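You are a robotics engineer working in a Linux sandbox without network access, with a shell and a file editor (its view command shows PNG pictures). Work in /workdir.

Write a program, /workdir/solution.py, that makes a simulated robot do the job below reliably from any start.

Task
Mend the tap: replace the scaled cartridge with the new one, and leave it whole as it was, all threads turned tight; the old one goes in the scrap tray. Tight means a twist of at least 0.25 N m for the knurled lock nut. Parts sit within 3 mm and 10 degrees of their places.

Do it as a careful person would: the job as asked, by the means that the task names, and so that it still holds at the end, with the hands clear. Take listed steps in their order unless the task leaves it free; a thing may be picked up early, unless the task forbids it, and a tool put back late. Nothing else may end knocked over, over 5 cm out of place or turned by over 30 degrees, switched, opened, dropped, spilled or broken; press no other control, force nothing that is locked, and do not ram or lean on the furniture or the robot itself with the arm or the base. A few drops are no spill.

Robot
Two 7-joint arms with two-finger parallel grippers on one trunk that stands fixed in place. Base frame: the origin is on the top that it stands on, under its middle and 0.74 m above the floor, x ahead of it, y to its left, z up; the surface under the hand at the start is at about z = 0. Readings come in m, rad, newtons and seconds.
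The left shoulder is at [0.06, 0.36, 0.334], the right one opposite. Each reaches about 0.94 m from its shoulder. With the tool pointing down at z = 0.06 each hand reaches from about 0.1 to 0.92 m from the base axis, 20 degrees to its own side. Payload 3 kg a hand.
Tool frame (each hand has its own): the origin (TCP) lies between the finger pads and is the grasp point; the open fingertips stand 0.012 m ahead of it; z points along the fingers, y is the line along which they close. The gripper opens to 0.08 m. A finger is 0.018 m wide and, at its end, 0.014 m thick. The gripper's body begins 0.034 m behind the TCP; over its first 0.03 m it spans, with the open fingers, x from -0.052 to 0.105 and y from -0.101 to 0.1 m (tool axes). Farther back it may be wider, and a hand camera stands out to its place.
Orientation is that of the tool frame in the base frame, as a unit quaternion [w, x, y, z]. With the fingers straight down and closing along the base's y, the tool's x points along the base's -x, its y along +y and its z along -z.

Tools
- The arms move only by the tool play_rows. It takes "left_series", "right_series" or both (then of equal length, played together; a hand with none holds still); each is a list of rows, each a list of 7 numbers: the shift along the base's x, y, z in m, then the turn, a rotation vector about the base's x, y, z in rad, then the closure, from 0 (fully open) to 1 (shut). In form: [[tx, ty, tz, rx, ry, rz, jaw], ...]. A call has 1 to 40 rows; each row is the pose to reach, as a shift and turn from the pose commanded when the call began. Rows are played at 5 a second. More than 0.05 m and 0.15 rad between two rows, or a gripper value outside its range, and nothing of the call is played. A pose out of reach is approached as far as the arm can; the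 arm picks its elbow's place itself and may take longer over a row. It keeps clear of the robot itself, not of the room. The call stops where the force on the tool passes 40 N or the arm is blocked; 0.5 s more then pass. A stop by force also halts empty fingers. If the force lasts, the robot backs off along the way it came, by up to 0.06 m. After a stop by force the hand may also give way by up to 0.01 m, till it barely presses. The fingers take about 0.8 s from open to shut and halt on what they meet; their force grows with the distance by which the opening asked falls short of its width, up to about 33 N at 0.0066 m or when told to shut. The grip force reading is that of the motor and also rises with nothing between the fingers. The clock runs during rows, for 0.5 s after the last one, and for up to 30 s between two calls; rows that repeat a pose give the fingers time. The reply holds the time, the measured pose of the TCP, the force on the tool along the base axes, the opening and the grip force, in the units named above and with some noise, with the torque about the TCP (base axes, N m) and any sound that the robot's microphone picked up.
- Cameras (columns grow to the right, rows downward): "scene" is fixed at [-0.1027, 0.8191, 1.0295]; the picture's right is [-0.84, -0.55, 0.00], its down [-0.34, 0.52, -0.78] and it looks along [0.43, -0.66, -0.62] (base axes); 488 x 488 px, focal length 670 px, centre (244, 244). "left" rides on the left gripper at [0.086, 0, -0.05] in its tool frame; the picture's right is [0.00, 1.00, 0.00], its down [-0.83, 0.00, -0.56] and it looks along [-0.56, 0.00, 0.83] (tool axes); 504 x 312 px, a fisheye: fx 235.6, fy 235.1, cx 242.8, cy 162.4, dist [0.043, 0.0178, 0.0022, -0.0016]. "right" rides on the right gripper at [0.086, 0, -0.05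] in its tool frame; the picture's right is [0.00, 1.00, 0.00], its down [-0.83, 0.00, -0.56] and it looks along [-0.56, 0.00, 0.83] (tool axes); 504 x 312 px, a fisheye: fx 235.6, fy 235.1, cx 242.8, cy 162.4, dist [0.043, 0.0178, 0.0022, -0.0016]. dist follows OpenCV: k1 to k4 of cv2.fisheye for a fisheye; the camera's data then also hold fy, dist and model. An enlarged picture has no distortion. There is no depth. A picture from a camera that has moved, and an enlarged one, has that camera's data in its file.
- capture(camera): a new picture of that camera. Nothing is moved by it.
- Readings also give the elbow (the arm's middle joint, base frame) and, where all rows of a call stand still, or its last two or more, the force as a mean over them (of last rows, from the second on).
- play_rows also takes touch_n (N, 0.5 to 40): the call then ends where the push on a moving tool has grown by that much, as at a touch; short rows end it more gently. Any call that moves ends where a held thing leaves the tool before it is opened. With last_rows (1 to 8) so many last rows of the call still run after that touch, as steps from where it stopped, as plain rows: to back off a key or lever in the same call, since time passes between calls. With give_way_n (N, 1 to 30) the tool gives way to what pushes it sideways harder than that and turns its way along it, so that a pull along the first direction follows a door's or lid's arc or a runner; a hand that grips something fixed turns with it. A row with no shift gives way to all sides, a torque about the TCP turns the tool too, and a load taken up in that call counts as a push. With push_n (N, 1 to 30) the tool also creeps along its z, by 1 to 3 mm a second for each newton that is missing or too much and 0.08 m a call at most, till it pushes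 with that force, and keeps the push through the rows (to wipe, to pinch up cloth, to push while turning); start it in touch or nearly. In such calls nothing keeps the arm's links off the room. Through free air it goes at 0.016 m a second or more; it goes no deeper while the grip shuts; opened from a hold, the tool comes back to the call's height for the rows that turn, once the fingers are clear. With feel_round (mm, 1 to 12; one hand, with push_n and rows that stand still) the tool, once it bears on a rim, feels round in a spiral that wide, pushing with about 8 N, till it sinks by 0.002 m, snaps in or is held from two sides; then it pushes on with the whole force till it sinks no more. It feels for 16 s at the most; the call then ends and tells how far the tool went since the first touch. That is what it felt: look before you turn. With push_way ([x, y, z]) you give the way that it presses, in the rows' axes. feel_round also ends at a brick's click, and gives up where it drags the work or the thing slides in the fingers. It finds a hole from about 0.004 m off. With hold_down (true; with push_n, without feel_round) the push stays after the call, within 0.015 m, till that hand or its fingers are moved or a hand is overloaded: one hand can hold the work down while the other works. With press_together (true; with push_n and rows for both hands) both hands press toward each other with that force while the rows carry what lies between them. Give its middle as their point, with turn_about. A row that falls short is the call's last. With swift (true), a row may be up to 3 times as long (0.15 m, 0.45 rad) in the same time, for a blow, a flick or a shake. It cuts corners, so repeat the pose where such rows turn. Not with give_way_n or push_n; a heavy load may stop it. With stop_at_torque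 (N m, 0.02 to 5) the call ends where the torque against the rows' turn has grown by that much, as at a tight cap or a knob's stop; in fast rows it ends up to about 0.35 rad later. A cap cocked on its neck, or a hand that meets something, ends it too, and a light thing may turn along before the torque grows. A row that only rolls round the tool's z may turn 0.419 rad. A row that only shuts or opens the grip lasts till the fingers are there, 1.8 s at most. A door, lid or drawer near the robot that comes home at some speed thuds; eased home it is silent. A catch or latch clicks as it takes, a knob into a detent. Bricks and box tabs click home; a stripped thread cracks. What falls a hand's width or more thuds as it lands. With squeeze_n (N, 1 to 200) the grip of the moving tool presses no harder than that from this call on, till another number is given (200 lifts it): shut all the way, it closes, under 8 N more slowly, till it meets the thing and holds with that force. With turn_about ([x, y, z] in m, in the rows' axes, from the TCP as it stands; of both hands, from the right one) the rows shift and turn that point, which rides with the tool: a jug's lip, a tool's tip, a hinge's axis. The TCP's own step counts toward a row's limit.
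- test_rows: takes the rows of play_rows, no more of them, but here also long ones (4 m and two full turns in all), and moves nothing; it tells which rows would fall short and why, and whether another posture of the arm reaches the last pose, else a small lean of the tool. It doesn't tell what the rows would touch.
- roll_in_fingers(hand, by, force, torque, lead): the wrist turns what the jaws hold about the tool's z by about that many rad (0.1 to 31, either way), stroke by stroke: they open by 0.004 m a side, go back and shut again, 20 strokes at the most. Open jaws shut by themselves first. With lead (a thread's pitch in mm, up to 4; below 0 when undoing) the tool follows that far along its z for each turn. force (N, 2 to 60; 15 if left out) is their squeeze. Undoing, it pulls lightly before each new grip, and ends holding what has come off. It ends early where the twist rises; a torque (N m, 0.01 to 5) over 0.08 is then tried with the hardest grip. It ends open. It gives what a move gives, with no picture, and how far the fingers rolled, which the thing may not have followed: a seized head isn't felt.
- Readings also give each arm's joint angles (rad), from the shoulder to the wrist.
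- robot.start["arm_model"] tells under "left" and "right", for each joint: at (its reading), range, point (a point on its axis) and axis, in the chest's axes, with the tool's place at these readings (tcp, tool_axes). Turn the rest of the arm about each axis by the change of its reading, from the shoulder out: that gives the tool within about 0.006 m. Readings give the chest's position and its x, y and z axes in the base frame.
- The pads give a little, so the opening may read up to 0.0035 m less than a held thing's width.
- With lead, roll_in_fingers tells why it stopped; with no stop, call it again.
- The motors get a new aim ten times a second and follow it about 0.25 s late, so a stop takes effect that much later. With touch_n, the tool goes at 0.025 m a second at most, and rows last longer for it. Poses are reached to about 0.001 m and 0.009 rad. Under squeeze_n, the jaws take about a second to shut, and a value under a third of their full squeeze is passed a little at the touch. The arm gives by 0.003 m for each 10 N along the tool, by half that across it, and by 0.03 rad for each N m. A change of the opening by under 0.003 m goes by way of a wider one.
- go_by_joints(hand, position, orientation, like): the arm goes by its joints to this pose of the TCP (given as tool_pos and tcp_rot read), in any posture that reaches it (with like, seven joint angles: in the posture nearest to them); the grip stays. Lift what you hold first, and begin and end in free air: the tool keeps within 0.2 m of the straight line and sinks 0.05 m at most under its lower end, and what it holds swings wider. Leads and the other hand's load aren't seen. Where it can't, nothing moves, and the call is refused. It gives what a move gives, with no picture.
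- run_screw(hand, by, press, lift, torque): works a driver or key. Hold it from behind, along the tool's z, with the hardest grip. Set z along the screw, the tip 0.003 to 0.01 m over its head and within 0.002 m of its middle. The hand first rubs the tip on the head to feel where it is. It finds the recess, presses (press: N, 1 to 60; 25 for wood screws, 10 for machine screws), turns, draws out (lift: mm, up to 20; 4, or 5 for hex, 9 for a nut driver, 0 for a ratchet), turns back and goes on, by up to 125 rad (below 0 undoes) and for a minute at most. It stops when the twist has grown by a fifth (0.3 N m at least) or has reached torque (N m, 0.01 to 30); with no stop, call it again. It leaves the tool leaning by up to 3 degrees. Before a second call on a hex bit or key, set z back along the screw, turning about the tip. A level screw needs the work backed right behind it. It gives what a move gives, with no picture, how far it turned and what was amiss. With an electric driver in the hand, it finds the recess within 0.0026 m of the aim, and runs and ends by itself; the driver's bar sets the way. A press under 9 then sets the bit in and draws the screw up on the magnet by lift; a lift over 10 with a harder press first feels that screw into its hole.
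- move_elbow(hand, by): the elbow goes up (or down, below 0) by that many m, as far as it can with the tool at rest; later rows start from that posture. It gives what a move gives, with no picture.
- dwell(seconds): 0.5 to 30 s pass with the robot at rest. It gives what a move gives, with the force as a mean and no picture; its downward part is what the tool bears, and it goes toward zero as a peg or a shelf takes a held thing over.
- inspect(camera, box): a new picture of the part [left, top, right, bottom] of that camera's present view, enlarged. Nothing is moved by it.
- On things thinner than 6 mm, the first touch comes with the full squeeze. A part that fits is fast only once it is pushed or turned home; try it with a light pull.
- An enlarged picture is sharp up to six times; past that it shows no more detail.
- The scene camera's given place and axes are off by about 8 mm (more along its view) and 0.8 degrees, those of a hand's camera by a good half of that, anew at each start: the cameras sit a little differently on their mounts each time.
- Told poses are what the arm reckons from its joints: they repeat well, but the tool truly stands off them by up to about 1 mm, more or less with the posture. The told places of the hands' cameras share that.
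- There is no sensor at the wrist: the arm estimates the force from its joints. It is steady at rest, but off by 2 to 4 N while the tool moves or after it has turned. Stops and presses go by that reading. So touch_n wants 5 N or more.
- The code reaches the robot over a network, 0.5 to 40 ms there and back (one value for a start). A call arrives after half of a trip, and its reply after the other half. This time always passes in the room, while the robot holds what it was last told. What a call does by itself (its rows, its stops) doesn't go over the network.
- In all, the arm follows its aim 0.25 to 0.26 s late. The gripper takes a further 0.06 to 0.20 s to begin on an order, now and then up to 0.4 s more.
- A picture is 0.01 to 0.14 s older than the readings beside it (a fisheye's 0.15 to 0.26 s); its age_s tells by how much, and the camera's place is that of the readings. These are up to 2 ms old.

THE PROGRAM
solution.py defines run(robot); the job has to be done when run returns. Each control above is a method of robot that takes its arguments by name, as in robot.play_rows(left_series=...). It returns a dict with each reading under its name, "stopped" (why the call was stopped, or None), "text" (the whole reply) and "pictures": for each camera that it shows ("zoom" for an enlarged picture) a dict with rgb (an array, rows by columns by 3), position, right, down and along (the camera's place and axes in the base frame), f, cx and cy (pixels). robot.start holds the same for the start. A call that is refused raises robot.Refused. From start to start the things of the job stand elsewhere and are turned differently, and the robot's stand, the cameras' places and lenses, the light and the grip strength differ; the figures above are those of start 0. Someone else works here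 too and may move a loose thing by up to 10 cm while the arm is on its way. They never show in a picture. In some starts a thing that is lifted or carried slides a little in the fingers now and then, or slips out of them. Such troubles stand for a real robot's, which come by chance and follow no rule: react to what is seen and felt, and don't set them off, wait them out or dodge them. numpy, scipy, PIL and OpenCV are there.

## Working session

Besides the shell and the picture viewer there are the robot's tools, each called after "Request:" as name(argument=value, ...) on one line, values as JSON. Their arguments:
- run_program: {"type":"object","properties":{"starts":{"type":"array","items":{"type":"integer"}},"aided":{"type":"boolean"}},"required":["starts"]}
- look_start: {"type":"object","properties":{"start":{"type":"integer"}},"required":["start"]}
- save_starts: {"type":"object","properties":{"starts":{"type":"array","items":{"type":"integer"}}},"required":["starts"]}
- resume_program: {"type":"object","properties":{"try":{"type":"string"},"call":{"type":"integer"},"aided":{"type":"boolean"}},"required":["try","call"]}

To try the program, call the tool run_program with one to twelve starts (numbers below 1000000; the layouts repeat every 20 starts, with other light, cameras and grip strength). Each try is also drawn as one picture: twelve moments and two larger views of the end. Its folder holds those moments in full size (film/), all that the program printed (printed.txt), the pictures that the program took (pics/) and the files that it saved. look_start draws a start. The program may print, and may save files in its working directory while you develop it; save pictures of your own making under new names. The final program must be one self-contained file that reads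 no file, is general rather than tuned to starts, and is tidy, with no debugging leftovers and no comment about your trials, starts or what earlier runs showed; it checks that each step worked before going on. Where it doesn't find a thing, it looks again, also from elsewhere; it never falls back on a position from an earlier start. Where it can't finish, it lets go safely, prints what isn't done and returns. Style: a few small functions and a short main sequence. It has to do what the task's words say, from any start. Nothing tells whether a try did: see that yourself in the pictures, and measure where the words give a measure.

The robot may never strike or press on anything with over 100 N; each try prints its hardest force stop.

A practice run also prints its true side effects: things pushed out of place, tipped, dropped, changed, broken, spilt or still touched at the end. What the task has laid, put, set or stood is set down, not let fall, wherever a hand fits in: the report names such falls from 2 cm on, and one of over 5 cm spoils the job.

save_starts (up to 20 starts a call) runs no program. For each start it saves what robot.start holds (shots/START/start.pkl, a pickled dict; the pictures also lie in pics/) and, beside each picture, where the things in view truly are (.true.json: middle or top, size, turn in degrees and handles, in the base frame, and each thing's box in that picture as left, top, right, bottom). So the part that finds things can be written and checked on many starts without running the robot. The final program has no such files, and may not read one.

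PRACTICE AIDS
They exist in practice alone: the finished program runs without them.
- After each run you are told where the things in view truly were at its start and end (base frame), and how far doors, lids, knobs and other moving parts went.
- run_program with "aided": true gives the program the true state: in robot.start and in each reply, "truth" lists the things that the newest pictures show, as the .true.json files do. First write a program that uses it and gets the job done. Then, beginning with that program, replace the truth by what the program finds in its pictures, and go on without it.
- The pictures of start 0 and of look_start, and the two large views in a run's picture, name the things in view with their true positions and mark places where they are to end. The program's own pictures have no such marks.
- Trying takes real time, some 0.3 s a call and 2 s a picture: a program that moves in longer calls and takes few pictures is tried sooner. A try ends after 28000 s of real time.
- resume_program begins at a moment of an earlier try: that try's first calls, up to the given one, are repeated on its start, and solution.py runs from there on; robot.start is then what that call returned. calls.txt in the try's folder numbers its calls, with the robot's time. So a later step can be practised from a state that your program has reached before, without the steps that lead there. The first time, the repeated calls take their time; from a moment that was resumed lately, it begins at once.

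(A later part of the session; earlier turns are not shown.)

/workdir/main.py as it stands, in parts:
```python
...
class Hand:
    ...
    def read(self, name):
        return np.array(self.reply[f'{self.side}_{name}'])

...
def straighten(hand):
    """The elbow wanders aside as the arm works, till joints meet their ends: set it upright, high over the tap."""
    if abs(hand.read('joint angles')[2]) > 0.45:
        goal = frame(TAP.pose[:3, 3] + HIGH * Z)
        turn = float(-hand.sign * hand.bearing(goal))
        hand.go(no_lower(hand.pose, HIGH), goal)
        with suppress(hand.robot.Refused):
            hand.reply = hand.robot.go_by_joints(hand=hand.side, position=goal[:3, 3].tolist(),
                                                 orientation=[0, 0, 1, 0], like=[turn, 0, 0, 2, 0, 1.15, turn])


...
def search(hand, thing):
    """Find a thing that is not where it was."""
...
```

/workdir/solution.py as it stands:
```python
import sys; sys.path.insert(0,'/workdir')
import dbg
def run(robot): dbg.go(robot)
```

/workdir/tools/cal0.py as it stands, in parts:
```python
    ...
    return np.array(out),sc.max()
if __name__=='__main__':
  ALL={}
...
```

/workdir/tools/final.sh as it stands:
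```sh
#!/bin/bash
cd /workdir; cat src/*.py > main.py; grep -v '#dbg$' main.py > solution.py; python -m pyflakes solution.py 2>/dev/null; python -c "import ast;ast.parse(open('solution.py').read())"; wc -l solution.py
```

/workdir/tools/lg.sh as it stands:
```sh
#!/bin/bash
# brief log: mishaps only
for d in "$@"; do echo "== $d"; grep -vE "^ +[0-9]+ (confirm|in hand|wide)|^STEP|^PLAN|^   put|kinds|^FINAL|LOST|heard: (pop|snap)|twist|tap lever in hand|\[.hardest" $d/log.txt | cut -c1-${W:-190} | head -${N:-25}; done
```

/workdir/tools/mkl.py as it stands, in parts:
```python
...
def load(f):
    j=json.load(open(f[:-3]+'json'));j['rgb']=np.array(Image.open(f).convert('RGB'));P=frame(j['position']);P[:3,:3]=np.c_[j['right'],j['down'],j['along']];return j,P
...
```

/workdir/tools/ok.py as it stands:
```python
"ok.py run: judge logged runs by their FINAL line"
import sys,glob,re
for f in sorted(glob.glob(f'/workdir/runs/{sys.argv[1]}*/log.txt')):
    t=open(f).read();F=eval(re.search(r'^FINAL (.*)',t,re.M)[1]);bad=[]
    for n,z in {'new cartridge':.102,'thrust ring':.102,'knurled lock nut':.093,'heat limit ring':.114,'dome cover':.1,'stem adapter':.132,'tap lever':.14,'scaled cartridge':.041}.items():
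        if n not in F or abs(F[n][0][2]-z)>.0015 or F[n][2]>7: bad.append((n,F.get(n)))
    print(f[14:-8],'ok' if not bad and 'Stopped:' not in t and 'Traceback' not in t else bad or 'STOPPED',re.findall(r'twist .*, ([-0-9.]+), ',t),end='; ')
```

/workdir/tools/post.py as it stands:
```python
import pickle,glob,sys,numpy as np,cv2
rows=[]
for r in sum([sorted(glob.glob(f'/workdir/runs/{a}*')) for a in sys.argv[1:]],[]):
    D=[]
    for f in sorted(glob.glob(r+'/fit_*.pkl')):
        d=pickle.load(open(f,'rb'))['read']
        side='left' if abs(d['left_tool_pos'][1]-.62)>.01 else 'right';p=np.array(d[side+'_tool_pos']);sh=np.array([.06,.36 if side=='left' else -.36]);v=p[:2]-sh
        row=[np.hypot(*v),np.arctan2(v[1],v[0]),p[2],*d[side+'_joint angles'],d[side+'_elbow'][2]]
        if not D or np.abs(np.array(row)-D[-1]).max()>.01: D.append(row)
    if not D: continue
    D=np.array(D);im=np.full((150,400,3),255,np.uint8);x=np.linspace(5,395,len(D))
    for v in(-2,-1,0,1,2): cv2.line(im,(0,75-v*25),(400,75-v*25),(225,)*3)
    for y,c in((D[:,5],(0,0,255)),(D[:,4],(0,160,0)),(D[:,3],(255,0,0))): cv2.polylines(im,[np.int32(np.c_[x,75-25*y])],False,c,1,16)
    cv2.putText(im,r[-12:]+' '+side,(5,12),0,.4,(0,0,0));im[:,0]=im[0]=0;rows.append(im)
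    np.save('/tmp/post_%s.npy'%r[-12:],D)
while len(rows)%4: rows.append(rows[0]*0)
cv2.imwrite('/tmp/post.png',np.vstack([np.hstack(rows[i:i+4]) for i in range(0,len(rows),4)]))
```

```bash
cd /workdir; python tools/ok.py 056; echo; grep -h "   twist" runs/056*/log.txt; grep -c go_by_joints runs/056*/calls.txt; grep -c test_rows runs/056*/calls.txt; tools/lg.sh runs/056_* | cut -c1-220 | head -70; python tools/post.py 056
```

```text
056_start115 ok ['-16.0']; 056_start120 ok ['-15.0']; 056_start122 ok ['-16.0']; 056_start201 ok ['-13.0']; 056_start206 ok ['-15.0']; 056_start209 ok ['-16.0']; 
   twist ([0.325, -0.1, 0.093], -16.0, 0) idle -0.08 [0.39 0.39 0.34 0.62 0.72 0.84]
   twist ([0.325, 0.05, 0.093], -15.0, 0) idle 0.04 [0.36 0.45 0.63 0.53 0.5  0.39]
   twist ([0.375, 0.1, 0.093], -16.0, 0) idle -0.05 [0.41 0.54 0.63 0.4  0.39 0.47]
   twist ([0.375, 0.15, 0.093], -13.0, 0) idle 0.10 [0.29 0.31 0.56 0.76 0.72 0.7 ]
   twist ([0.325, 0.2, 0.093], -15.0, 0) idle -0.00 [0.29 0.48 0.56 0.54 0.68 0.84]
   twist ([0.375, 0.2, 0.093], -16.0, 0) idle 0.06 [0.28 0.31 0.35 0.56 0.62 0.66]
runs/056_start115/calls.txt:4
runs/056_start120/calls.txt:7
runs/056_start122/calls.txt:2
runs/056_start201/calls.txt:4
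runs/056_start206/calls.txt:4
runs/056_start209/calls.txt:7
runs/056_start115/calls.txt:36
runs/056_start120/calls.txt:42
runs/056_start122/calls.txt:32
runs/056_start201/calls.txt:32
runs/056_start206/calls.txt:30
runs/056_start209/calls.txt:39
== runs/056_start115
CAL [ 0.3246 -0.1001  0.0005 -0.0012 -0.0023  0.0014  0.0049 -0.0003 -0.0041 -0.0113] [0.03 0.08 0.22 0.2  0.07 0.21 0.07 0.12 0.16 0.14]
   step ([0.325, -0.1, 0.093], 1.0, 0) -0.13 -0.03
   step ([0.325, -0.1, 0.093], 1.0, 0) -0.23 -0.06
   step ([0.325, -0.1, 0.093], 1.0, 0) -0.12 -0.05
   step ([0.325, -0.1, 0.093], 1.0, 0) -0.14 -0.01
   step ([0.325, -0.1, 0.093], 1.0, 0) -0.12 -0.06
   step ([0.325, -0.1, 0.093], 1.0, 0) -0.08 -0.19
   step ([0.325, -0.1, 0.093], 1.0, 0) -0.05 0.02
   step ([0.325, -0.1, 0.093], 1.0, 0) -0.07 -0.09
   step ([0.325, -0.1, 0.093], -2.0, 0) 0.2 0.18
   step ([0.325, -0.1, 0.093], -6.0, 0) 0.29 0.34
   step ([0.325, -0.1, 0.093], -8.0, 0) 0.25 0.38
   step ([0.325, -0.1, 0.093], -8.0, 0) 0.22 0.29
   step ([0.325, -0.1, 0.093], -8.0, 0) 0.05 0.11
   step ([0.325, -0.1, 0.093], -11.0, 0) 0.49 0.58
   step ([0.325, -0.1, 0.093], -14.0, 0) 0.62 0.65
   step ([0.325, -0.1, 0.093], -16.0, 0) 0.71 0.8
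TIME 1153 {'play_rows': (388, 775), 'dwell': (84, 74), 'inspect': (151, 180), 'go_by_joints': (4, 8), 'test_rows': (36, 30)}
== runs/056_start120
CAL [ 0.3249  0.05    0.0003 -0.0001  0.0006 -0.0038  0.0003  0.0028 -0.0126 -0.0017] [0.09 0.29 0.19 0.16 0.11 0.15 0.05 0.12 0.08 0.17]
   step ([0.325, 0.05, 0.093], 5.0, 0) -0.08 0.11
   step ([0.325, 0.05, 0.093], 5.0, 0) -0.15 0.23
   step ([0.325, 0.05, 0.093], 5.0, 0) -0.1 0.2
   step ([0.325, 0.05, 0.093], 5.0, 0) -0.04 0.12
   step ([0.325, 0.05, 0.093], 5.0, 0) 0.06 0.09
   step ([0.325, 0.05, 0.093], 5.0, 0) 0.02 0.09
   step ([0.325, 0.05, 0.093], 5.0, 0) -0.06 0.09
   step ([0.325, 0.05, 0.093], 5.0, 0) -0.08 0.08
   step ([0.325, 0.05, 0.093], 2.0, 0) 0.04 0.25
   step ([0.325, 0.05, 0.093], -2.0, 0) 0.16 0.25
   step ([0.325, 0.05, 0.093], -5.0, 0) 0.1 0.35
   step ([0.325, 0.05, 0.093], -9.0, 0) 0.18 0.62
   step ([0.325, 0.05, 0.093], -9.0, 0) 0.22 0.42
   step ([0.325, 0.05, 0.093], -10.0, 0) 0.12 0.31
   step ([0.325, 0.05, 0.093], -10.0, 0) 0.06 0.25
   step ([0.325, 0.05, 0.093], -10.0, 0) -0.08 0.12
   step ([0.325, 0.05, 0.093], -11.0, 0) 0.3 0.68
   step ([0.325, 0.05, 0.093], -13.0, 0) 0.52 0.81
   step ([0.325, 0.05, 0.093], -15.0, 0) 0.52 0.63
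   step ([0.325, 0.05, 0.093], -15.0, 0) 0.42 0.65
   step ([0.325, 0.05, 0.093], -15.0, 0) 0.3 0.56
   ** 533 705.5 heat limit ring MOVED [0.361, 0.2, 0.005] -90.0 -> [0.321, 0.217, 0.005] -94.0 tilt 0
   ** 534 706.3 heat limit ring MOVED [0.321, 0.217, 0.005] -94.0 -> [0.273, 0.239, 0.005] -96.0 tilt 0
heat limit ring: the fingers did not close on it
== runs/056_start122
CAL [ 0.3749  0.0992  0.0004 -0.0017 -0.0033  0.0048 -0.0023  0.0014  0.0016  0.0014] [0.03 0.12 0.15 0.24 0.14 0.03 0.14 0.1  0.4  0.17]
   step ([0.375, 0.1, 0.093], -2.0, 0) -0.1 -0.04
   step ([0.375, 0.1, 0.093], -2.0, 0) -0.13 0.16
   step ([0.375, 0.1, 0.093], -2.0, 0) -0.18 0.08
   step ([0.375, 0.1, 0.093], -2.0, 0) -0.07 0.05
   step ([0.375, 0.1, 0.093], -2.0, 0) -0.06 -0.02
   step ([0.375, 0.1, 0.093], -2.0, 0) -0.12 -0.05
   step ([0.375, 0.1, 0.093], -2.0, 0) -0.31 0.11
   step ([0.375, 0.1, 0.093], -2.0, 0) -0.11 0.07
   step ([0.375, 0.1, 0.093], -5.0, 0) -0.01 0.41
   step ([0.375, 0.1, 0.093], -9.0, 0) 0.05 0.36
   step ([0.375, 0.1, 0.093], -12.0, 0) 0.23 0.49
   step ([0.375, 0.1, 0.093], -14.0, 0) 0.38 0.61
   step ([0.375, 0.1, 0.093], -15.0, 0) 0.43 0.72
   step ([0.375, 0.1, 0.093], -15.0, 0) 0.23 0.46
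   step ([0.375, 0.1, 0.093], -15.0, 0) 0.14 0.53
   step ([0.375, 0.1, 0.093], -16.0, 0) 0.22 0.62
heat limit ring: it is not where it was
   ** 546 694.9 heat limit ring MOVED [0.241, -0.139, 0.005] -89.0 -> [0.194, -0.092, 0.005] -88.0 tilt 0
TIME 1180 {'play_rows': (393, 776), 'dwell': (91, 83), 'inspect': (162, 193), 'go_by_joints': (2, 3), 'test_rows': (32, 29)}
== runs/056_start201
CAL [ 0.3752  0.1506  0.0006  0.0008  0.0022 -0.0005 -0.0089 -0.0032 -0.003   0.0025] [0.03 0.39 0.4  0.35 0.2  0.18 0.06 0.03 0.19 0.33]
   ** 415 562.5 thrust ring MOVED [0.2, 0.019, 0.004] -90.0 -> [0.254, 0.057, 0.004] -87.0 tilt 0
thrust ring: it is not where it was
```

View /tmp/post.png

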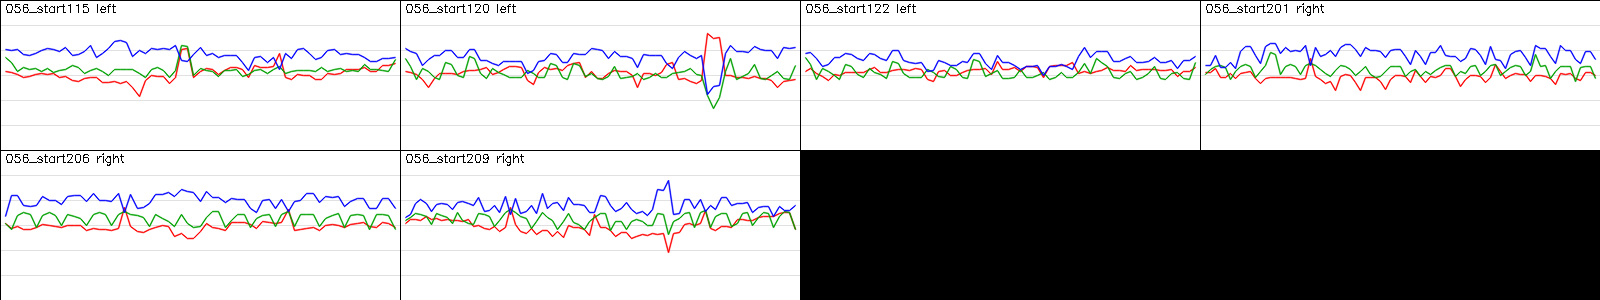

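```bash
cd /workdir && sed -i 's/grep -v/grep -v "   step" | grep -v/' tools/lg.sh; cat tools/lg.sh | head -5; tools/final.sh; grep -n '.\{121,\}' solution.py; grep -n "DBG\|TRUE\|print(\|open(" solution.py; python -c "import solution"; rm -rf /tmp/src_057; cp -r src /tmp/src_057; md5sum solution.py
```

```text
#!/bin/bash
# brief log: mishaps only
for d in "$@"; do echo "== $d"; grep -v "   step" | grep -vE "^ +[0-9]+ (confirm|in hand|wide)|^STEP|^PLAN|^   put|kinds|^FINAL|LOST|heard: (pop|snap)|twist|tap lever in hand|\[.hardest" $d/log.txt | cut -c1-${W:-190} | head -${N:-25}; done
1206 solution.py
1182:            print(f'{part.name}: {mishap}')
1202:        print(f'Stopped: {reason}. Not done:', ', '.join(f'{step.__name__} {part.name}' for step, part in steps))
ff9de03c17abcb8489d45bba47a96906  solution.py
```

Request:
run_program(starts=[210,211,212,213,214,215,216,217,218,219])

```text
start 210: the program ran to its end; ended at 967 s after 714 calls; force stops 1, the hardest at 40 N; side effects: none; picture: runs/057_start210/film.png
truly, at the start (base frame, m): new cartridge middle [0.354, -0.041, 0.037], turned -146.0 degrees; tap lever middle [0.349, 0.15, 0.14], turned -90.0 degrees; dome cover middle [0.375, 0.15, 0.1], turned -90.0 degrees; scrap top [0.365, -0.15, 0.004], turned -90.0 degrees; leaflet middle [0.634, 0.154, 0.133], turned -104.0 degrees; scrap tray middle [0.365, -0.15, 0.015], turned -90.0 degrees
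truly, at the end (base frame, m): new cartridge middle [0.373, 0.15, 0.102], turned -90.0 degrees; tap lever middle [0.349, 0.151, 0.141], turned -90.0 degrees; dome cover middle [0.375, 0.15, 0.1], turned -90.0 degrees; scaled cartridge middle [0.363, -0.149, 0.041], turned -90.0 degrees; scrap top [0.365, -0.15, 0.004], turned -90.0 degrees; tool box lid middle [0.664, 0.67, 0.167], turned to -0.0 degrees (shut 0.0, open 105.0)
truly, parts that move: tool box lid turns from 0 (shut) to 105 (open) degrees: -0 at the start, -0 to -0 on the way, -0 at the end
stem adapter: stopped in row 7 (right hand): the held thing left the tool; the commanded pose is now the measured one

start 211: the program ran to its end; ended at 994 s after 718 calls; force stops 0; side effects: none; picture: runs/057_start211/film.png
truly, at the start (base frame, m): new cartridge middle [0.288, -0.081, 0.037], turned -49.0 degrees; tap lever middle [0.249, 0.05, 0.14], turned -90.0 degrees; dome cover middle [0.275, 0.05, 0.1], turned -90.0 degrees; scrap top [0.179, 0.006, 0.004], turned 97.0 degrees; leaflet middle [0.504, 0.086, 0.133], turned -75.0 degrees; tool box lid middle [0.564, 0.57, 0.167], turned to -0.0 degrees (shut 0.0, open 105.0); tool box middle [0.565, 0.57, 0.062], turned -87.0 degrees
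truly, at the end (base frame, m): new cartridge middle [0.273, 0.05, 0.102], turned -90.0 degrees; tap lever middle [0.249, 0.051, 0.14], turned -90.0 degrees; dome cover middle [0.275, 0.05, 0.1], turned -90.0 degrees; scaled cartridge middle [0.179, -0.001, 0.041], turned -90.0 degrees; scrap top [0.179, 0.006, 0.004], turned 97.0 degrees; tool box lid middle [0.564, 0.57, 0.167], turned to -0.0 degrees (shut 0.0, open 105.0); tool box middle [0.565, 0.57, 0.062], turned -87.0 degrees
truly, parts that move: tool box lid turns from 0 (shut) to 105 (open) degrees: -0 at the start, -0 to -0 on the way, -0 at the end

start 212: the program ran to its end; ended at 1146 s after 772 calls; force stops 0; side effects: none; picture: runs/057_start212/film.png
truly, at the start (base frame, m): new cartridge middle [0.21, 0.083, 0.037], turned -148.0 degrees; tap lever middle [0.249, 0.05, 0.14], turned -90.0 degrees; dome cover middle [0.275, 0.05, 0.1], turned -90.0 degrees; scrap top [0.243, -0.123, 0.004], turned -177.0 degrees; leaflet middle [0.534, 0.092, 0.133], turned -78.0 degrees; tool box lid middle [0.564, 0.57, 0.167], turned to -0.0 degrees (shut 0.0, open 105.0); tool box middle [0.565, 0.57, 0.062], turned -87.0 degrees
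truly, at the end (base frame, m): new cartridge middle [0.274, 0.05, 0.102], turned -89.0 degrees; tap lever middle [0.249, 0.05, 0.139], turned -90.0 degrees; dome cover middle [0.275, 0.05, 0.1], turned -91.0 degrees; scaled cartridge middle [0.262, -0.112, 0.041], turned -89.0 degrees; scrap top [0.243, -0.123, 0.004], turned -177.0 degrees; tool box lid middle [0.564, 0.57, 0.167], turned to -0.0 degrees (shut 0.0, open 105.0); tool box middle [0.565, 0.57, 0.062], turned -87.0 degrees
truly, parts that move: tool box lid turns from 0 (shut) to 105 (open) degrees: -0 at the start, -0 to -0 on the way, -0 at the end
tap lever: stopped in row 17 (right hand): the held thing left the tool; the commanded pose is now the measured one

start 213: the program ran to its end; ended at 919 s after 673 calls; force stops 0; side effects: none; picture: runs/057_start213/film.png
truly, at the start (base frame, m): new cartridge middle [0.17, 0.09, 0.037], turned -61.0 degrees; tap lever middle [0.349, 0.15, 0.14], turned -90.0 degrees; dome cover middle [0.375, 0.15, 0.1], turned -90.0 degrees; scrap top [0.365, -0.15, 0.004], turned -90.0 degrees; tool box lid middle [0.664, 0.67, 0.167], turned to -0.0 degrees (shut 0.0, open 105.0); scrap tray middle [0.365, -0.15, 0.015], turned -90.0 degrees; leaflet middle [0.637, 0.225, 0.133], turned -87.0 degrees; tool box middle [0.665, 0.67, 0.062], turned -87.0 degrees
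truly, at the end (base frame, m): tap lever middle [0.349, 0.15, 0.14], turned -90.0 degrees; dome cover middle [0.375, 0.15, 0.1], turned -89.0 degrees; scaled cartridge middle [0.364, -0.15, 0.041], turned -90.0 degrees; scrap top [0.365, -0.15, 0.004], turned -90.0 degrees; tool box lid middle [0.664, 0.67, 0.167], turned to -0.0 degrees (shut 0.0, open 105.0)
truly, parts that move: tool box lid turns from 0 (shut) to 105 (open) degrees: -0 at the start, -0 to -0 on the way, -0 at the end

start 214: the program ran to its end; ended at 961 s after 690 calls; force stops 0; side effects: none; picture: runs/057_start214/film.png
truly, at the start (base frame, m): new cartridge middle [0.272, 0.109, 0.037], turned 78.0 degrees; tap lever middle [0.349, 0.15, 0.14], turned -90.0 degrees; dome cover middle [0.375, 0.15, 0.1], turned -90.0 degrees; scrap top [0.309, -0.113, 0.004], turned 0.0 degrees; leaflet middle [0.594, 0.08, 0.133], turned -99.0 degrees; scrap tray middle [0.309, -0.113, 0.015], turned 0.0 degrees
truly, at the end (base frame, m): new cartridge middle [0.374, 0.15, 0.102], turned -90.0 degrees; tap lever middle [0.349, 0.15, 0.14], turned -90.0 degrees; dome cover middle [0.375, 0.15, 0.1], turned -90.0 degrees; scaled cartridge middle [0.308, -0.113, 0.041], turned -91.0 degrees; scrap top [0.309, -0.113, 0.004], turned 0.0 degrees; tool box lid middle [0.664, 0.67, 0.167], turned to -0.0 degrees (shut 0.0, open 105.0)
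truly, parts that move: tool box lid turns from 0 (shut) to 105 (open) degrees: -0 at the start, -0 to -0 on the way, -0 at the end

start 215: the program ran to its end; ended at 930 s after 688 calls; force stops 0; side effects: none; picture: runs/057_start215/film.png
truly, at the start (base frame, m): new cartridge middle [0.229, -0.123, 0.037], turned -17.0 degrees; tap lever middle [0.299, -0.1, 0.14], turned -90.0 degrees; dome cover middle [0.325, -0.1, 0.1], turned -90.0 degrees; scrap top [0.269, -0.325, 0.004], turned -70.0 degrees; leaflet middle [0.548, -0.223, 0.133], turned -86.0 degrees; scrap tray middle [0.269, -0.325, 0.015], turned -70.0 degrees
truly, at the end (base frame, m): new cartridge middle [0.324, -0.1, 0.102], turned -91.0 degrees; tap lever middle [0.299, -0.101, 0.14], turned -90.0 degrees; dome cover middle [0.325, -0.1, 0.1], turned -90.0 degrees; scaled cartridge middle [0.269, -0.323, 0.041], turned -90.0 degrees; scrap top [0.269, -0.325, 0.004], turned -70.0 degrees; tool box lid middle [0.614, 0.42, 0.167], turned to -0.0 degrees (shut 0.0, open 105.0)
truly, parts that move: tool box lid turns from 0 (shut) to 105 (open) degrees: -0 at the start, -0 to -0 on the way, -0 at the end
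heat limit ring: stopped in row 12 (left hand): the held thing left the tool; the commanded pose is now the measured one

start 216: the program ran to its end; ended at 1043 s after 735 calls; force stops 0; side effects: none; picture: runs/057_start216/film.png
truly, at the start (base frame, m): new cartridge middle [0.338, 0.123, 0.037], turned -35.0 degrees; tap lever middle [0.299, 0.25, 0.14], turned -90.0 degrees; dome cover middle [0.325, 0.25, 0.1], turned -90.0 degrees; scrap top [0.176, 0.133, 0.004], turned -32.0 degrees; leaflet middle [0.589, 0.327, 0.133], turned -87.0 degrees
truly, at the end (base frame, m): new cartridge middle [0.324, 0.25, 0.102], turned -90.0 degrees; tap lever middle [0.299, 0.251, 0.139], turned -90.0 degrees; dome cover middle [0.325, 0.25, 0.1], turned -90.0 degrees; scaled cartridge middle [0.175, 0.133, 0.041], turned -90.0 degrees; scrap top [0.176, 0.133, 0.004], turned -32.0 degrees; tool box lid middle [0.614, 0.77, 0.167], turned to -0.0 degrees (shut 0.0, open 105.0)
truly, parts that move: tool box lid turns from 0 (shut) to 105 (open) degrees: -0 at the start, -0 to -0 on the way, -0 at the end
heat limit ring: stopped in row 16 (right hand): the held thing left the tool; the commanded pose is now the measured one
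new cartridge: it did not go all the way down

start 217: the program ran to its end; ended at 1208 s after 874 calls; force stops 0; side effects: none; picture: runs/057_start217/film.png
truly, at the start (base frame, m): new cartridge middle [0.379, -0.026, 0.037], turned -23.0 degrees; tap lever middle [0.299, 0.1, 0.14], turned -90.0 degrees; dome cover middle [0.325, 0.1, 0.1], turned -90.0 degrees; scrap top [0.211, -0.054, 0.004], turned -75.0 degrees; leaflet middle [0.568, 0.165, 0.133], turned -105.0 degrees; tool box lid middle [0.614, 0.62, 0.167], turned to -0.0 degrees (shut 0.0, open 105.0)
truly, at the end (base frame, m): new cartridge middle [0.324, 0.1, 0.102], turned -90.0 degrees; tap lever middle [0.299, 0.1, 0.14], turned -90.0 degrees; dome cover middle [0.325, 0.1, 0.1], turned -122.0 degrees; scaled cartridge middle [0.209, -0.055, 0.041], turned -89.0 degrees; scrap top [0.211, -0.054, 0.004], turned -75.0 degrees; tool box lid middle [0.614, 0.62, 0.167], turned to -0.0 degrees (shut 0.0, open 105.0)
truly, parts that move: tool box lid turns from 0 (shut) to 105 (open) degrees: -0 at the start, -0 to -0 on the way, -0 at the end
dome cover: stopped in row 18 (right hand): the held thing left the tool; the commanded pose is now the measured one
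knurled lock nut: stopped in row 26 (right hand): the held thing left the tool; the commanded pose is now the measured one
stem adapter: stopped in row 13 (right hand): the held thing left the tool; the commanded pose is now the measured one

start 218: the program ran to its end; ended at 971 s after 708 calls; force stops 0; side effects: none; picture: runs/057_start218/film.png
truly, at the start (base frame, m): new cartridge middle [0.428, 0.124, 0.037], turned -148.0 degrees; tap lever middle [0.349, 0.2, 0.14], turned -90.0 degrees; dome cover middle [0.375, 0.2, 0.1], turned -90.0 degrees; scrap top [0.397, 0.008, 0.004], turned -170.0 degrees; leaflet middle [0.619, 0.155, 0.133], turned -85.0 degrees; tool box lid middle [0.664, 0.72, 0.167], turned to -0.0 degrees (shut 0.0, open 105.0); scrap tray middle [0.397, 0.008, 0.015], turned -170.0 degrees; tool box middle [0.665, 0.72, 0.062], turned -87.0 degrees
truly, at the end (base frame, m): new cartridge middle [0.374, 0.2, 0.102], turned -91.0 degrees; tap lever middle [0.349, 0.2, 0.14], turned -89.0 degrees; dome cover middle [0.375, 0.2, 0.1], turned -158.0 degrees; scaled cartridge middle [0.395, 0.009, 0.041], turned -90.0 degrees; scrap top [0.397, 0.008, 0.004], turned -170.0 degrees; tool box lid middle [0.664, 0.72, 0.167], turned to -0.0 degrees (shut 0.0, open 105.0)
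truly, parts that move: tool box lid turns from 0 (shut) to 105 (open) degrees: -0 at the start, -0 to -0 on the way, -0 at the end
dome cover: stopped in row 7 (right hand): the held thing left the tool; the commanded pose is now the measured one

start 219: the program ran to its end; ended at 914 s after 681 calls; force stops 0; side effects: none; picture: runs/057_start219/film.png
truly, at the start (base frame, m): new cartridge middle [0.401, 0.282, 0.037], turned -147.0 degrees; tap lever middle [0.349, 0.15, 0.14], turned -90.0 degrees; dome cover middle [0.375, 0.15, 0.1], turned -90.0 degrees; scrap top [0.365, -0.15, 0.004], turned -90.0 degrees; tool box lid middle [0.664, 0.67, 0.167], turned to -0.0 degrees (shut 0.0, open 105.0); scrap tray middle [0.365, -0.15, 0.015], turned -90.0 degrees; tool box middle [0.665, 0.67, 0.062], turned -87.0 degrees; leaflet middle [0.651, 0.168, 0.133], turned -92.0 degrees
truly, at the end (base frame, m): new cartridge middle [0.374, 0.151, 0.102], turned -90.0 degrees; tap lever middle [0.35, 0.15, 0.141], turned -90.0 degrees; dome cover middle [0.375, 0.15, 0.1], turned -89.0 degrees; scaled cartridge middle [0.364, -0.149, 0.041], turned -91.0 degrees; scrap top [0.365, -0.15, 0.004], turned -90.0 degrees; tool box lid middle [0.664, 0.67, 0.167], turned to -0.0 degrees (shut 0.0, open 105.0)
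truly, parts that move: tool box lid turns from 0 (shut) to 105 (open) degrees: -0 at the start, -0 to -0 on the way, -0 at the end
knurled lock nut: it is not where it was
```

```bash
cd /workdir; cp solution.py /tmp/solution_057.py
python - <<'E'
import glob,re
for f in sorted(glob.glob('/workdir/runs/0[2-5]*/log.txt')):
    t=open(f).read();m=re.search(r'^FINAL (.*)',t,re.M)
    if not m: continue
    F=eval(m[1]);out=[]
    for n in('thrust ring','heat limit ring','stem adapter'):
        drops=len(re.findall('^'+n+r': (stopped.*held thing|it is no longer)',t,re.M))
        ex=re.findall(r'(\d+) examine '+n+r' (\S+) .* tilt (\S+) \| .* tilt (\d+)',t)
        ex=[e for e in ex if float(e[1])>.25]
        if drops: out.append((n,drops,[(e[0],e[3]) for e in ex],F.get(n)))
    if out: print(f[14:-8],*out,sep='\n    ')
E
```

```text
027_start52
    ('thrust ring', 1, [('307', '0')], ([0.275, 0.051, 0.102], 85.0, 0))
034_start7
    ('thrust ring', 1, [('447', '0'), ('571', '180'), ('606', '180')], ([0.325, 0.1, 0.102], 130.0, 180))
035_start7
    ('heat limit ring', 1, [('187', '0'), ('196', '0'), ('230', '0'), ('757', '0'), ('766', '0')], ([0.325, 0.1, 0.114], -74.0, 0))
046_start118
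    ('stem adapter', 1, [('153', '0')], ([0.375, 0.2, 0.132], -180.0, 0))
```

View /workdir/runs/057_start217/film.png

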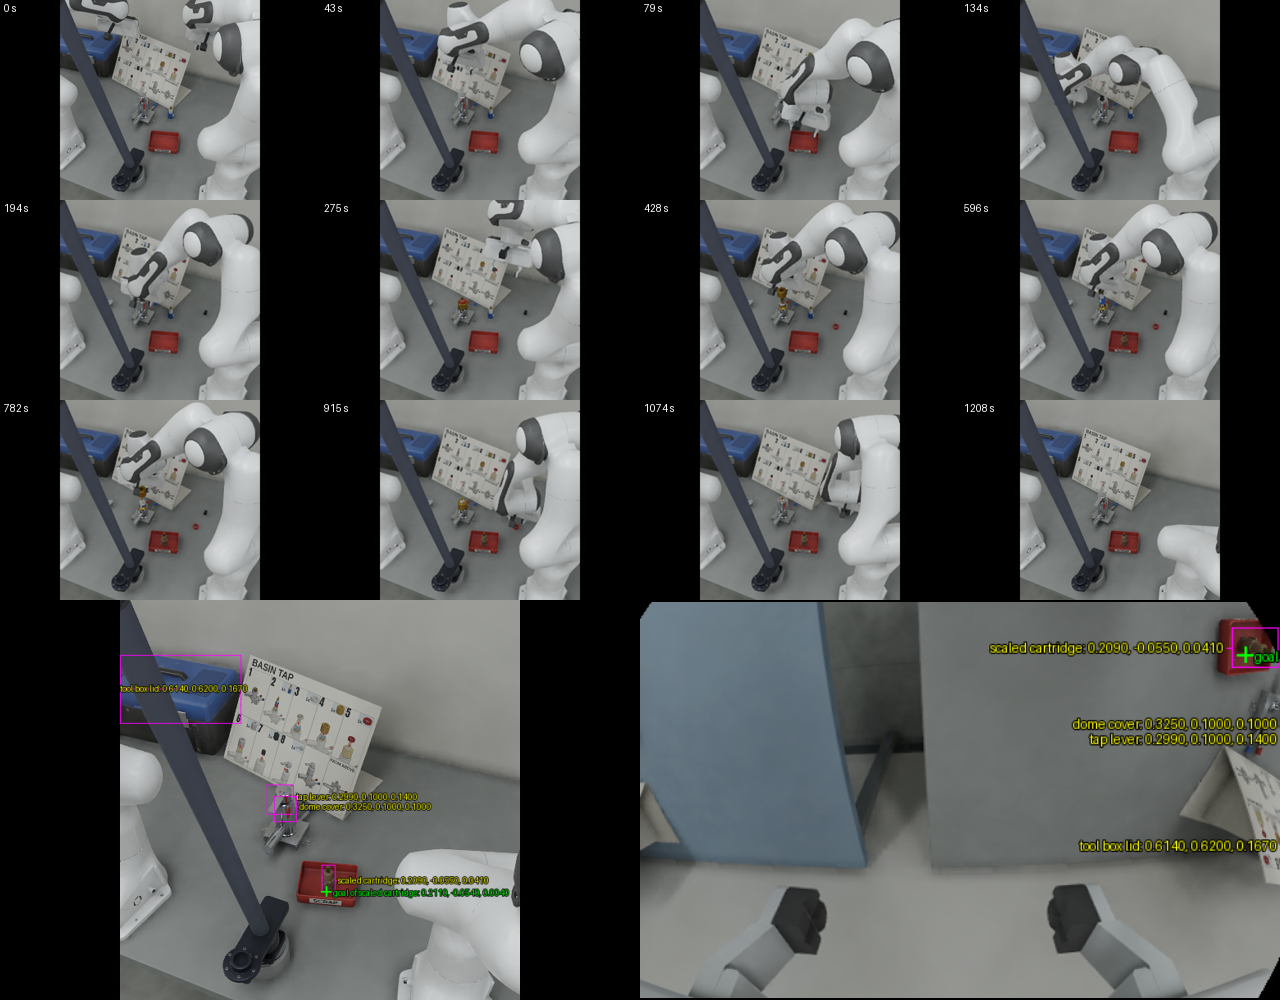

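```bash
cd /workdir && python - <<'E'
import glob,re
for f in sorted(glob.glob('/workdir/runs/0[2-5]*/log.txt')):
    t=open(f).read();m=re.search(r'^FINAL (.*)',t,re.M)
    F=eval(m[1]) if m else {};out=[]
    for n in('thrust ring','heat limit ring','stem adapter'):
        ex=re.findall(r'(\d+) examine '+n+r' (\S+) .* tilt (\S+) \| .* tilt (\d+)',t)
        ex=[e for e in ex if float(e[1])>.22 and int(e[3])>20]
        if ex or (n in F and F[n][2]>20): out.append((n,[(e[0],e[3]) for e in ex][:6],F.get(n)))
    if out: print(f[14:-8],*out,sep='\n    ')
E
cat tools/drops.py; cat tools/sol_drops.py; ls runs/034_start7/pics | wc -l; ls runs/034_start7/pics | sed -n 400,410p; grep -n "inspect" runs/034_start7/calls.txt | awk -F: '$1>560 && $1<610 {printf "%s(#%d) ",$1,NR}'
```

```text
025_start12
    ('stem adapter', [], ([0.408, -0.152, 0.008], 84.0, 90))
025_start15
    ('thrust ring', [('459', '180')], ([0.329, -0.182, 0.004], -41.0, 180))
    ('heat limit ring', [], ([-0.191, 0.627, -0.735], 61.0, 180))
    ('stem adapter', [], ([0.054, -0.232, 0.008], 179.0, 90))
025_start16
    ('thrust ring', [('568', '180')], ([0.365, 0.472, 0.004], 2.0, 180))
    ('heat limit ring', [], ([0.389, 0.255, 0.011], -162.0, 30))
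    ('stem adapter', [('295', '90')], ([0.077, 0.44, 0.008], -129.0, 90))
026_start24
    ('thrust ring', [('371', '90')], ([0.272, 0.184, 0.015], 179.0, 90))
034_start7
    ('thrust ring', [('571', '180'), ('606', '180')], ([0.325, 0.1, 0.102], 130.0, 180))
034_start9
    ('thrust ring', [('447', '180')], ([0.376, 0.2, 0.102], 27.0, 180))
035_start1
    ('stem adapter', [('922', '90'), ('955', '90'), ('964', '90'), ('979', '90'), ('988', '90'), ('1003', '90')], ([0.658, 0.421, 0.008], 27.0, 90))
035_start13
    ('stem adapter', [('878', '90'), ('912', '90')], ([0.376, 0.15, 0.132], 180.0, 0))
035_start4
    ('stem adapter', [('979', '90')], ([0.375, 0.1, 0.132], 180.0, 0))
035_start7
    ('thrust ring', [('533', '180')], ([0.326, 0.1, 0.102], -169.0, 180))
"practice: let parts go in mid-carry"
import numpy as np,os,re
def job(M,robot,p_off=0.25,p_on=0.6):
    rng=np.random.default_rng(int(re.search(r'start(\d+)',os.getcwd()+' start%d'%(robot.start['left_tool_pos'][0]*1e4))[1]))
    done=set();travel=M.travel;play=M.Hand.play
    def tr(hand,goal):
        key=hand.load and (hand.load.name,goal[2,3]>.13 and np.linalg.norm((goal-M.TAP.pose)[:2,3])<.05)
        hand.drop=bool(key) and key not in done and rng.random()<(p_on if key[1] else p_off)
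        if key: done.add(key)
        travel(hand,goal)
    def pl(hand,path,**o):
        if not getattr(hand,'drop',False): return play(hand,path,**o)
        hand.drop=False;k=int(rng.integers(2,max(3,min(len(path)-1,14))));rows=hand.rows(path[:k+3]);key=list(rows)[0]
        for r in rows[key][k-1:]: r[6]=1-hand.hold.opening/.08
        print('DROP',hand.load.name,robot.n,path[k][:3,3].round(3))
        hand.reply=robot.play_rows(**rows);hand.grip(0);hand.reply['stopped']='dropped on purpose';return False
    M.travel=tr;M.Hand.play=pl;M.run(robot)
import sys; sys.path[:0]=['/workdir','/workdir/tools']
import dbg,drops
def run(robot): dbg.go(robot,drops.job)
570
682_zoom.png
685_zoom.json
685_zoom.png
686_zoom.json
686_zoom.png
687_zoom.json
687_zoom.png
688_zoom.json
688_zoom.png
689_zoom.json
689_zoom.png
562(#164) 565(#165) 568(#166) 571(#167) 576(#168) 591(#169) 592(#170) 593(#171) 594(#172) 595(#173) 596(#174) 597(#175) 600(#176) 603(#177) 606(#178) 
```

```bash
cd /workdir && cat > tools/bycall.py <<'E'
"bycall.py out cols run:regex ... -> montage of the pictures of log lines that match"
import sys,re,glob,cv2,numpy as np
def pics(run):
    calls=[int(l.split()[0]) for l in open(run+'/calls.txt') if 'inspect' in l]
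    fs=sorted(glob.glob(run+'/pics/*_zoom.png'),key=lambda f:int(f.split('/')[-1].split('_')[0]))
    if len(fs)!=len(calls): print('count differs',run,len(fs),len(calls))
    return dict(zip(calls,fs))
if __name__=='__main__':
    ims=[]
    for a in sys.argv[3:]:
        run,rx=a.split(':',1);run='/workdir/runs/'+run;P=pics(run)
        for l in open(run+'/log.txt'):
            if re.search(rx,l) and (m:=re.search(r'(\d+) (confirm|in hand|examine)',l)) and int(m[1]) in P:
                im=cv2.resize(cv2.imread(P[int(m[1])]),(330,330));cv2.putText(im,run[14:]+' '+m[1]+' t'+l.split()[-1],(3,14),0,.45,(0,255,255));ims.append(im)
    c=int(sys.argv[2])
    while len(ims)%c: ims.append(ims[0]*0)
    cv2.imwrite(sys.argv[1],np.vstack([np.hstack(ims[i:i+c]) for i in range(0,len(ims),c)]))
E
python tools/bycall.py /tmp/m.png 5 '035_start7:(confirm|in hand|examine) thrust ring 0.[3-9]' 
```

```text
(no output)
```

View /tmp/m.png

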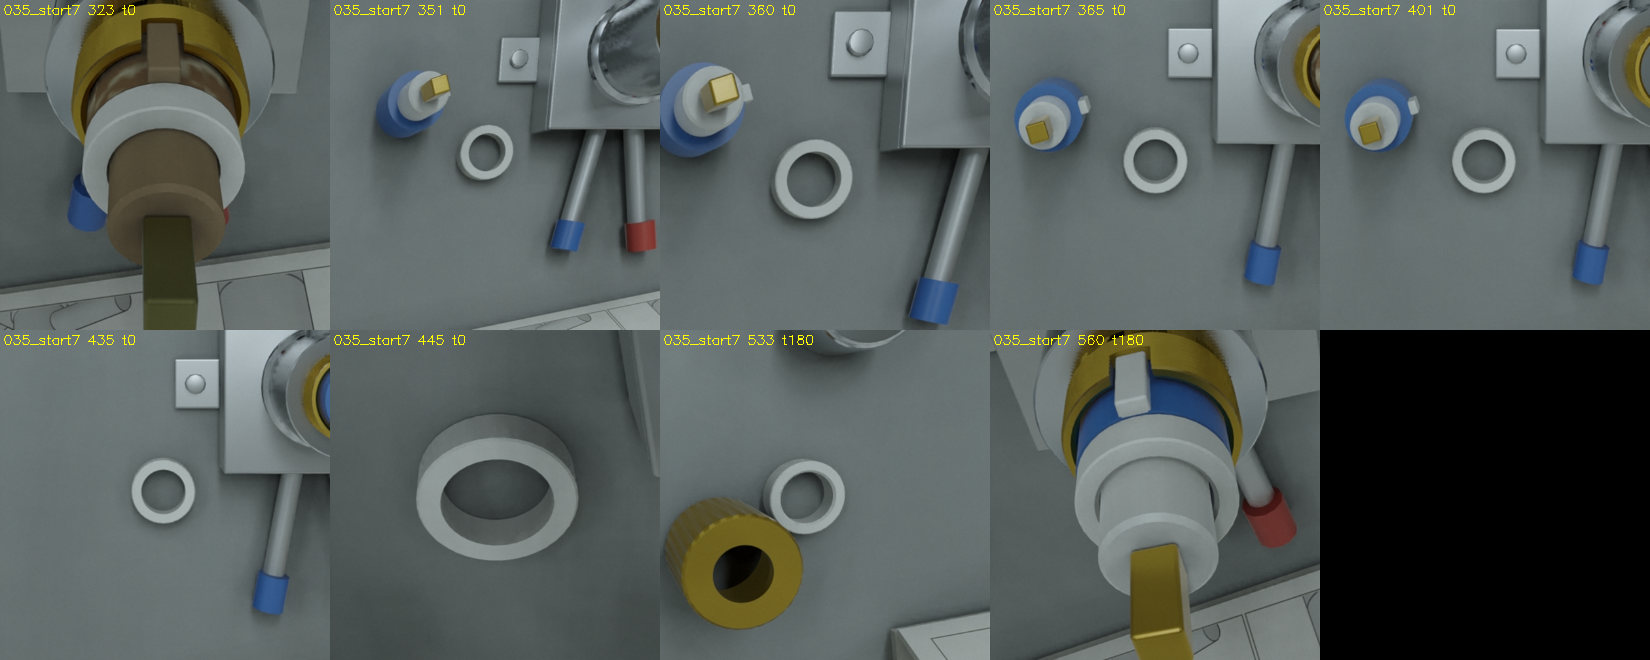

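```bash
cd /workdir && cat > tools/seated.py <<'E'
"seated.py runs: close-ups taken right after each part was put on the tap"
import sys,glob,json,cv2,numpy as np
from bycall import pics
rows=[]
for r in sys.argv[1:]:
    run=glob.glob('/workdir/runs/'+r)[0];P=pics(run);C={int(l.split()[0]):l.split()[3] for l in open(run+'/calls.txt')};T={int(l.split()[0]):float(l.split()[1]) for l in open(run+'/calls.txt')}
    ims=[]
    ks=sorted(P)
    for a,k in zip(ks,ks[1:]):
        j=json.load(open(P[k][:-3]+'json'));i=json.load(open(P[a][:-3]+'json'))
        d=np.array(j['position'])-i['position']
        if .19<j['position'][2]<.26 and np.hypot(*d[:2])<.012 and k-a<16 and d[2]>-.02 and all(C[c] in('play_rows','dwell') for c in range(a+1,k)) and T[k-2]-T[k-3]<2.2:
            im=cv2.resize(cv2.imread(P[k]),(250,250));cv2.putText(im,run[-3:]+' %d'%k,(3,14),0,.45,(0,255,255));ims.append(im)
    ims=ims[-7:]
    rows.append(np.hstack([ims[0]*0]*(7-len(ims))+ims))
cv2.imwrite('/tmp/m.png',np.vstack(rows))
E
cd tools && python seated.py 053_start205 057_start210 057_start215 057_start216 057_start217
```

```text
(no output)
```

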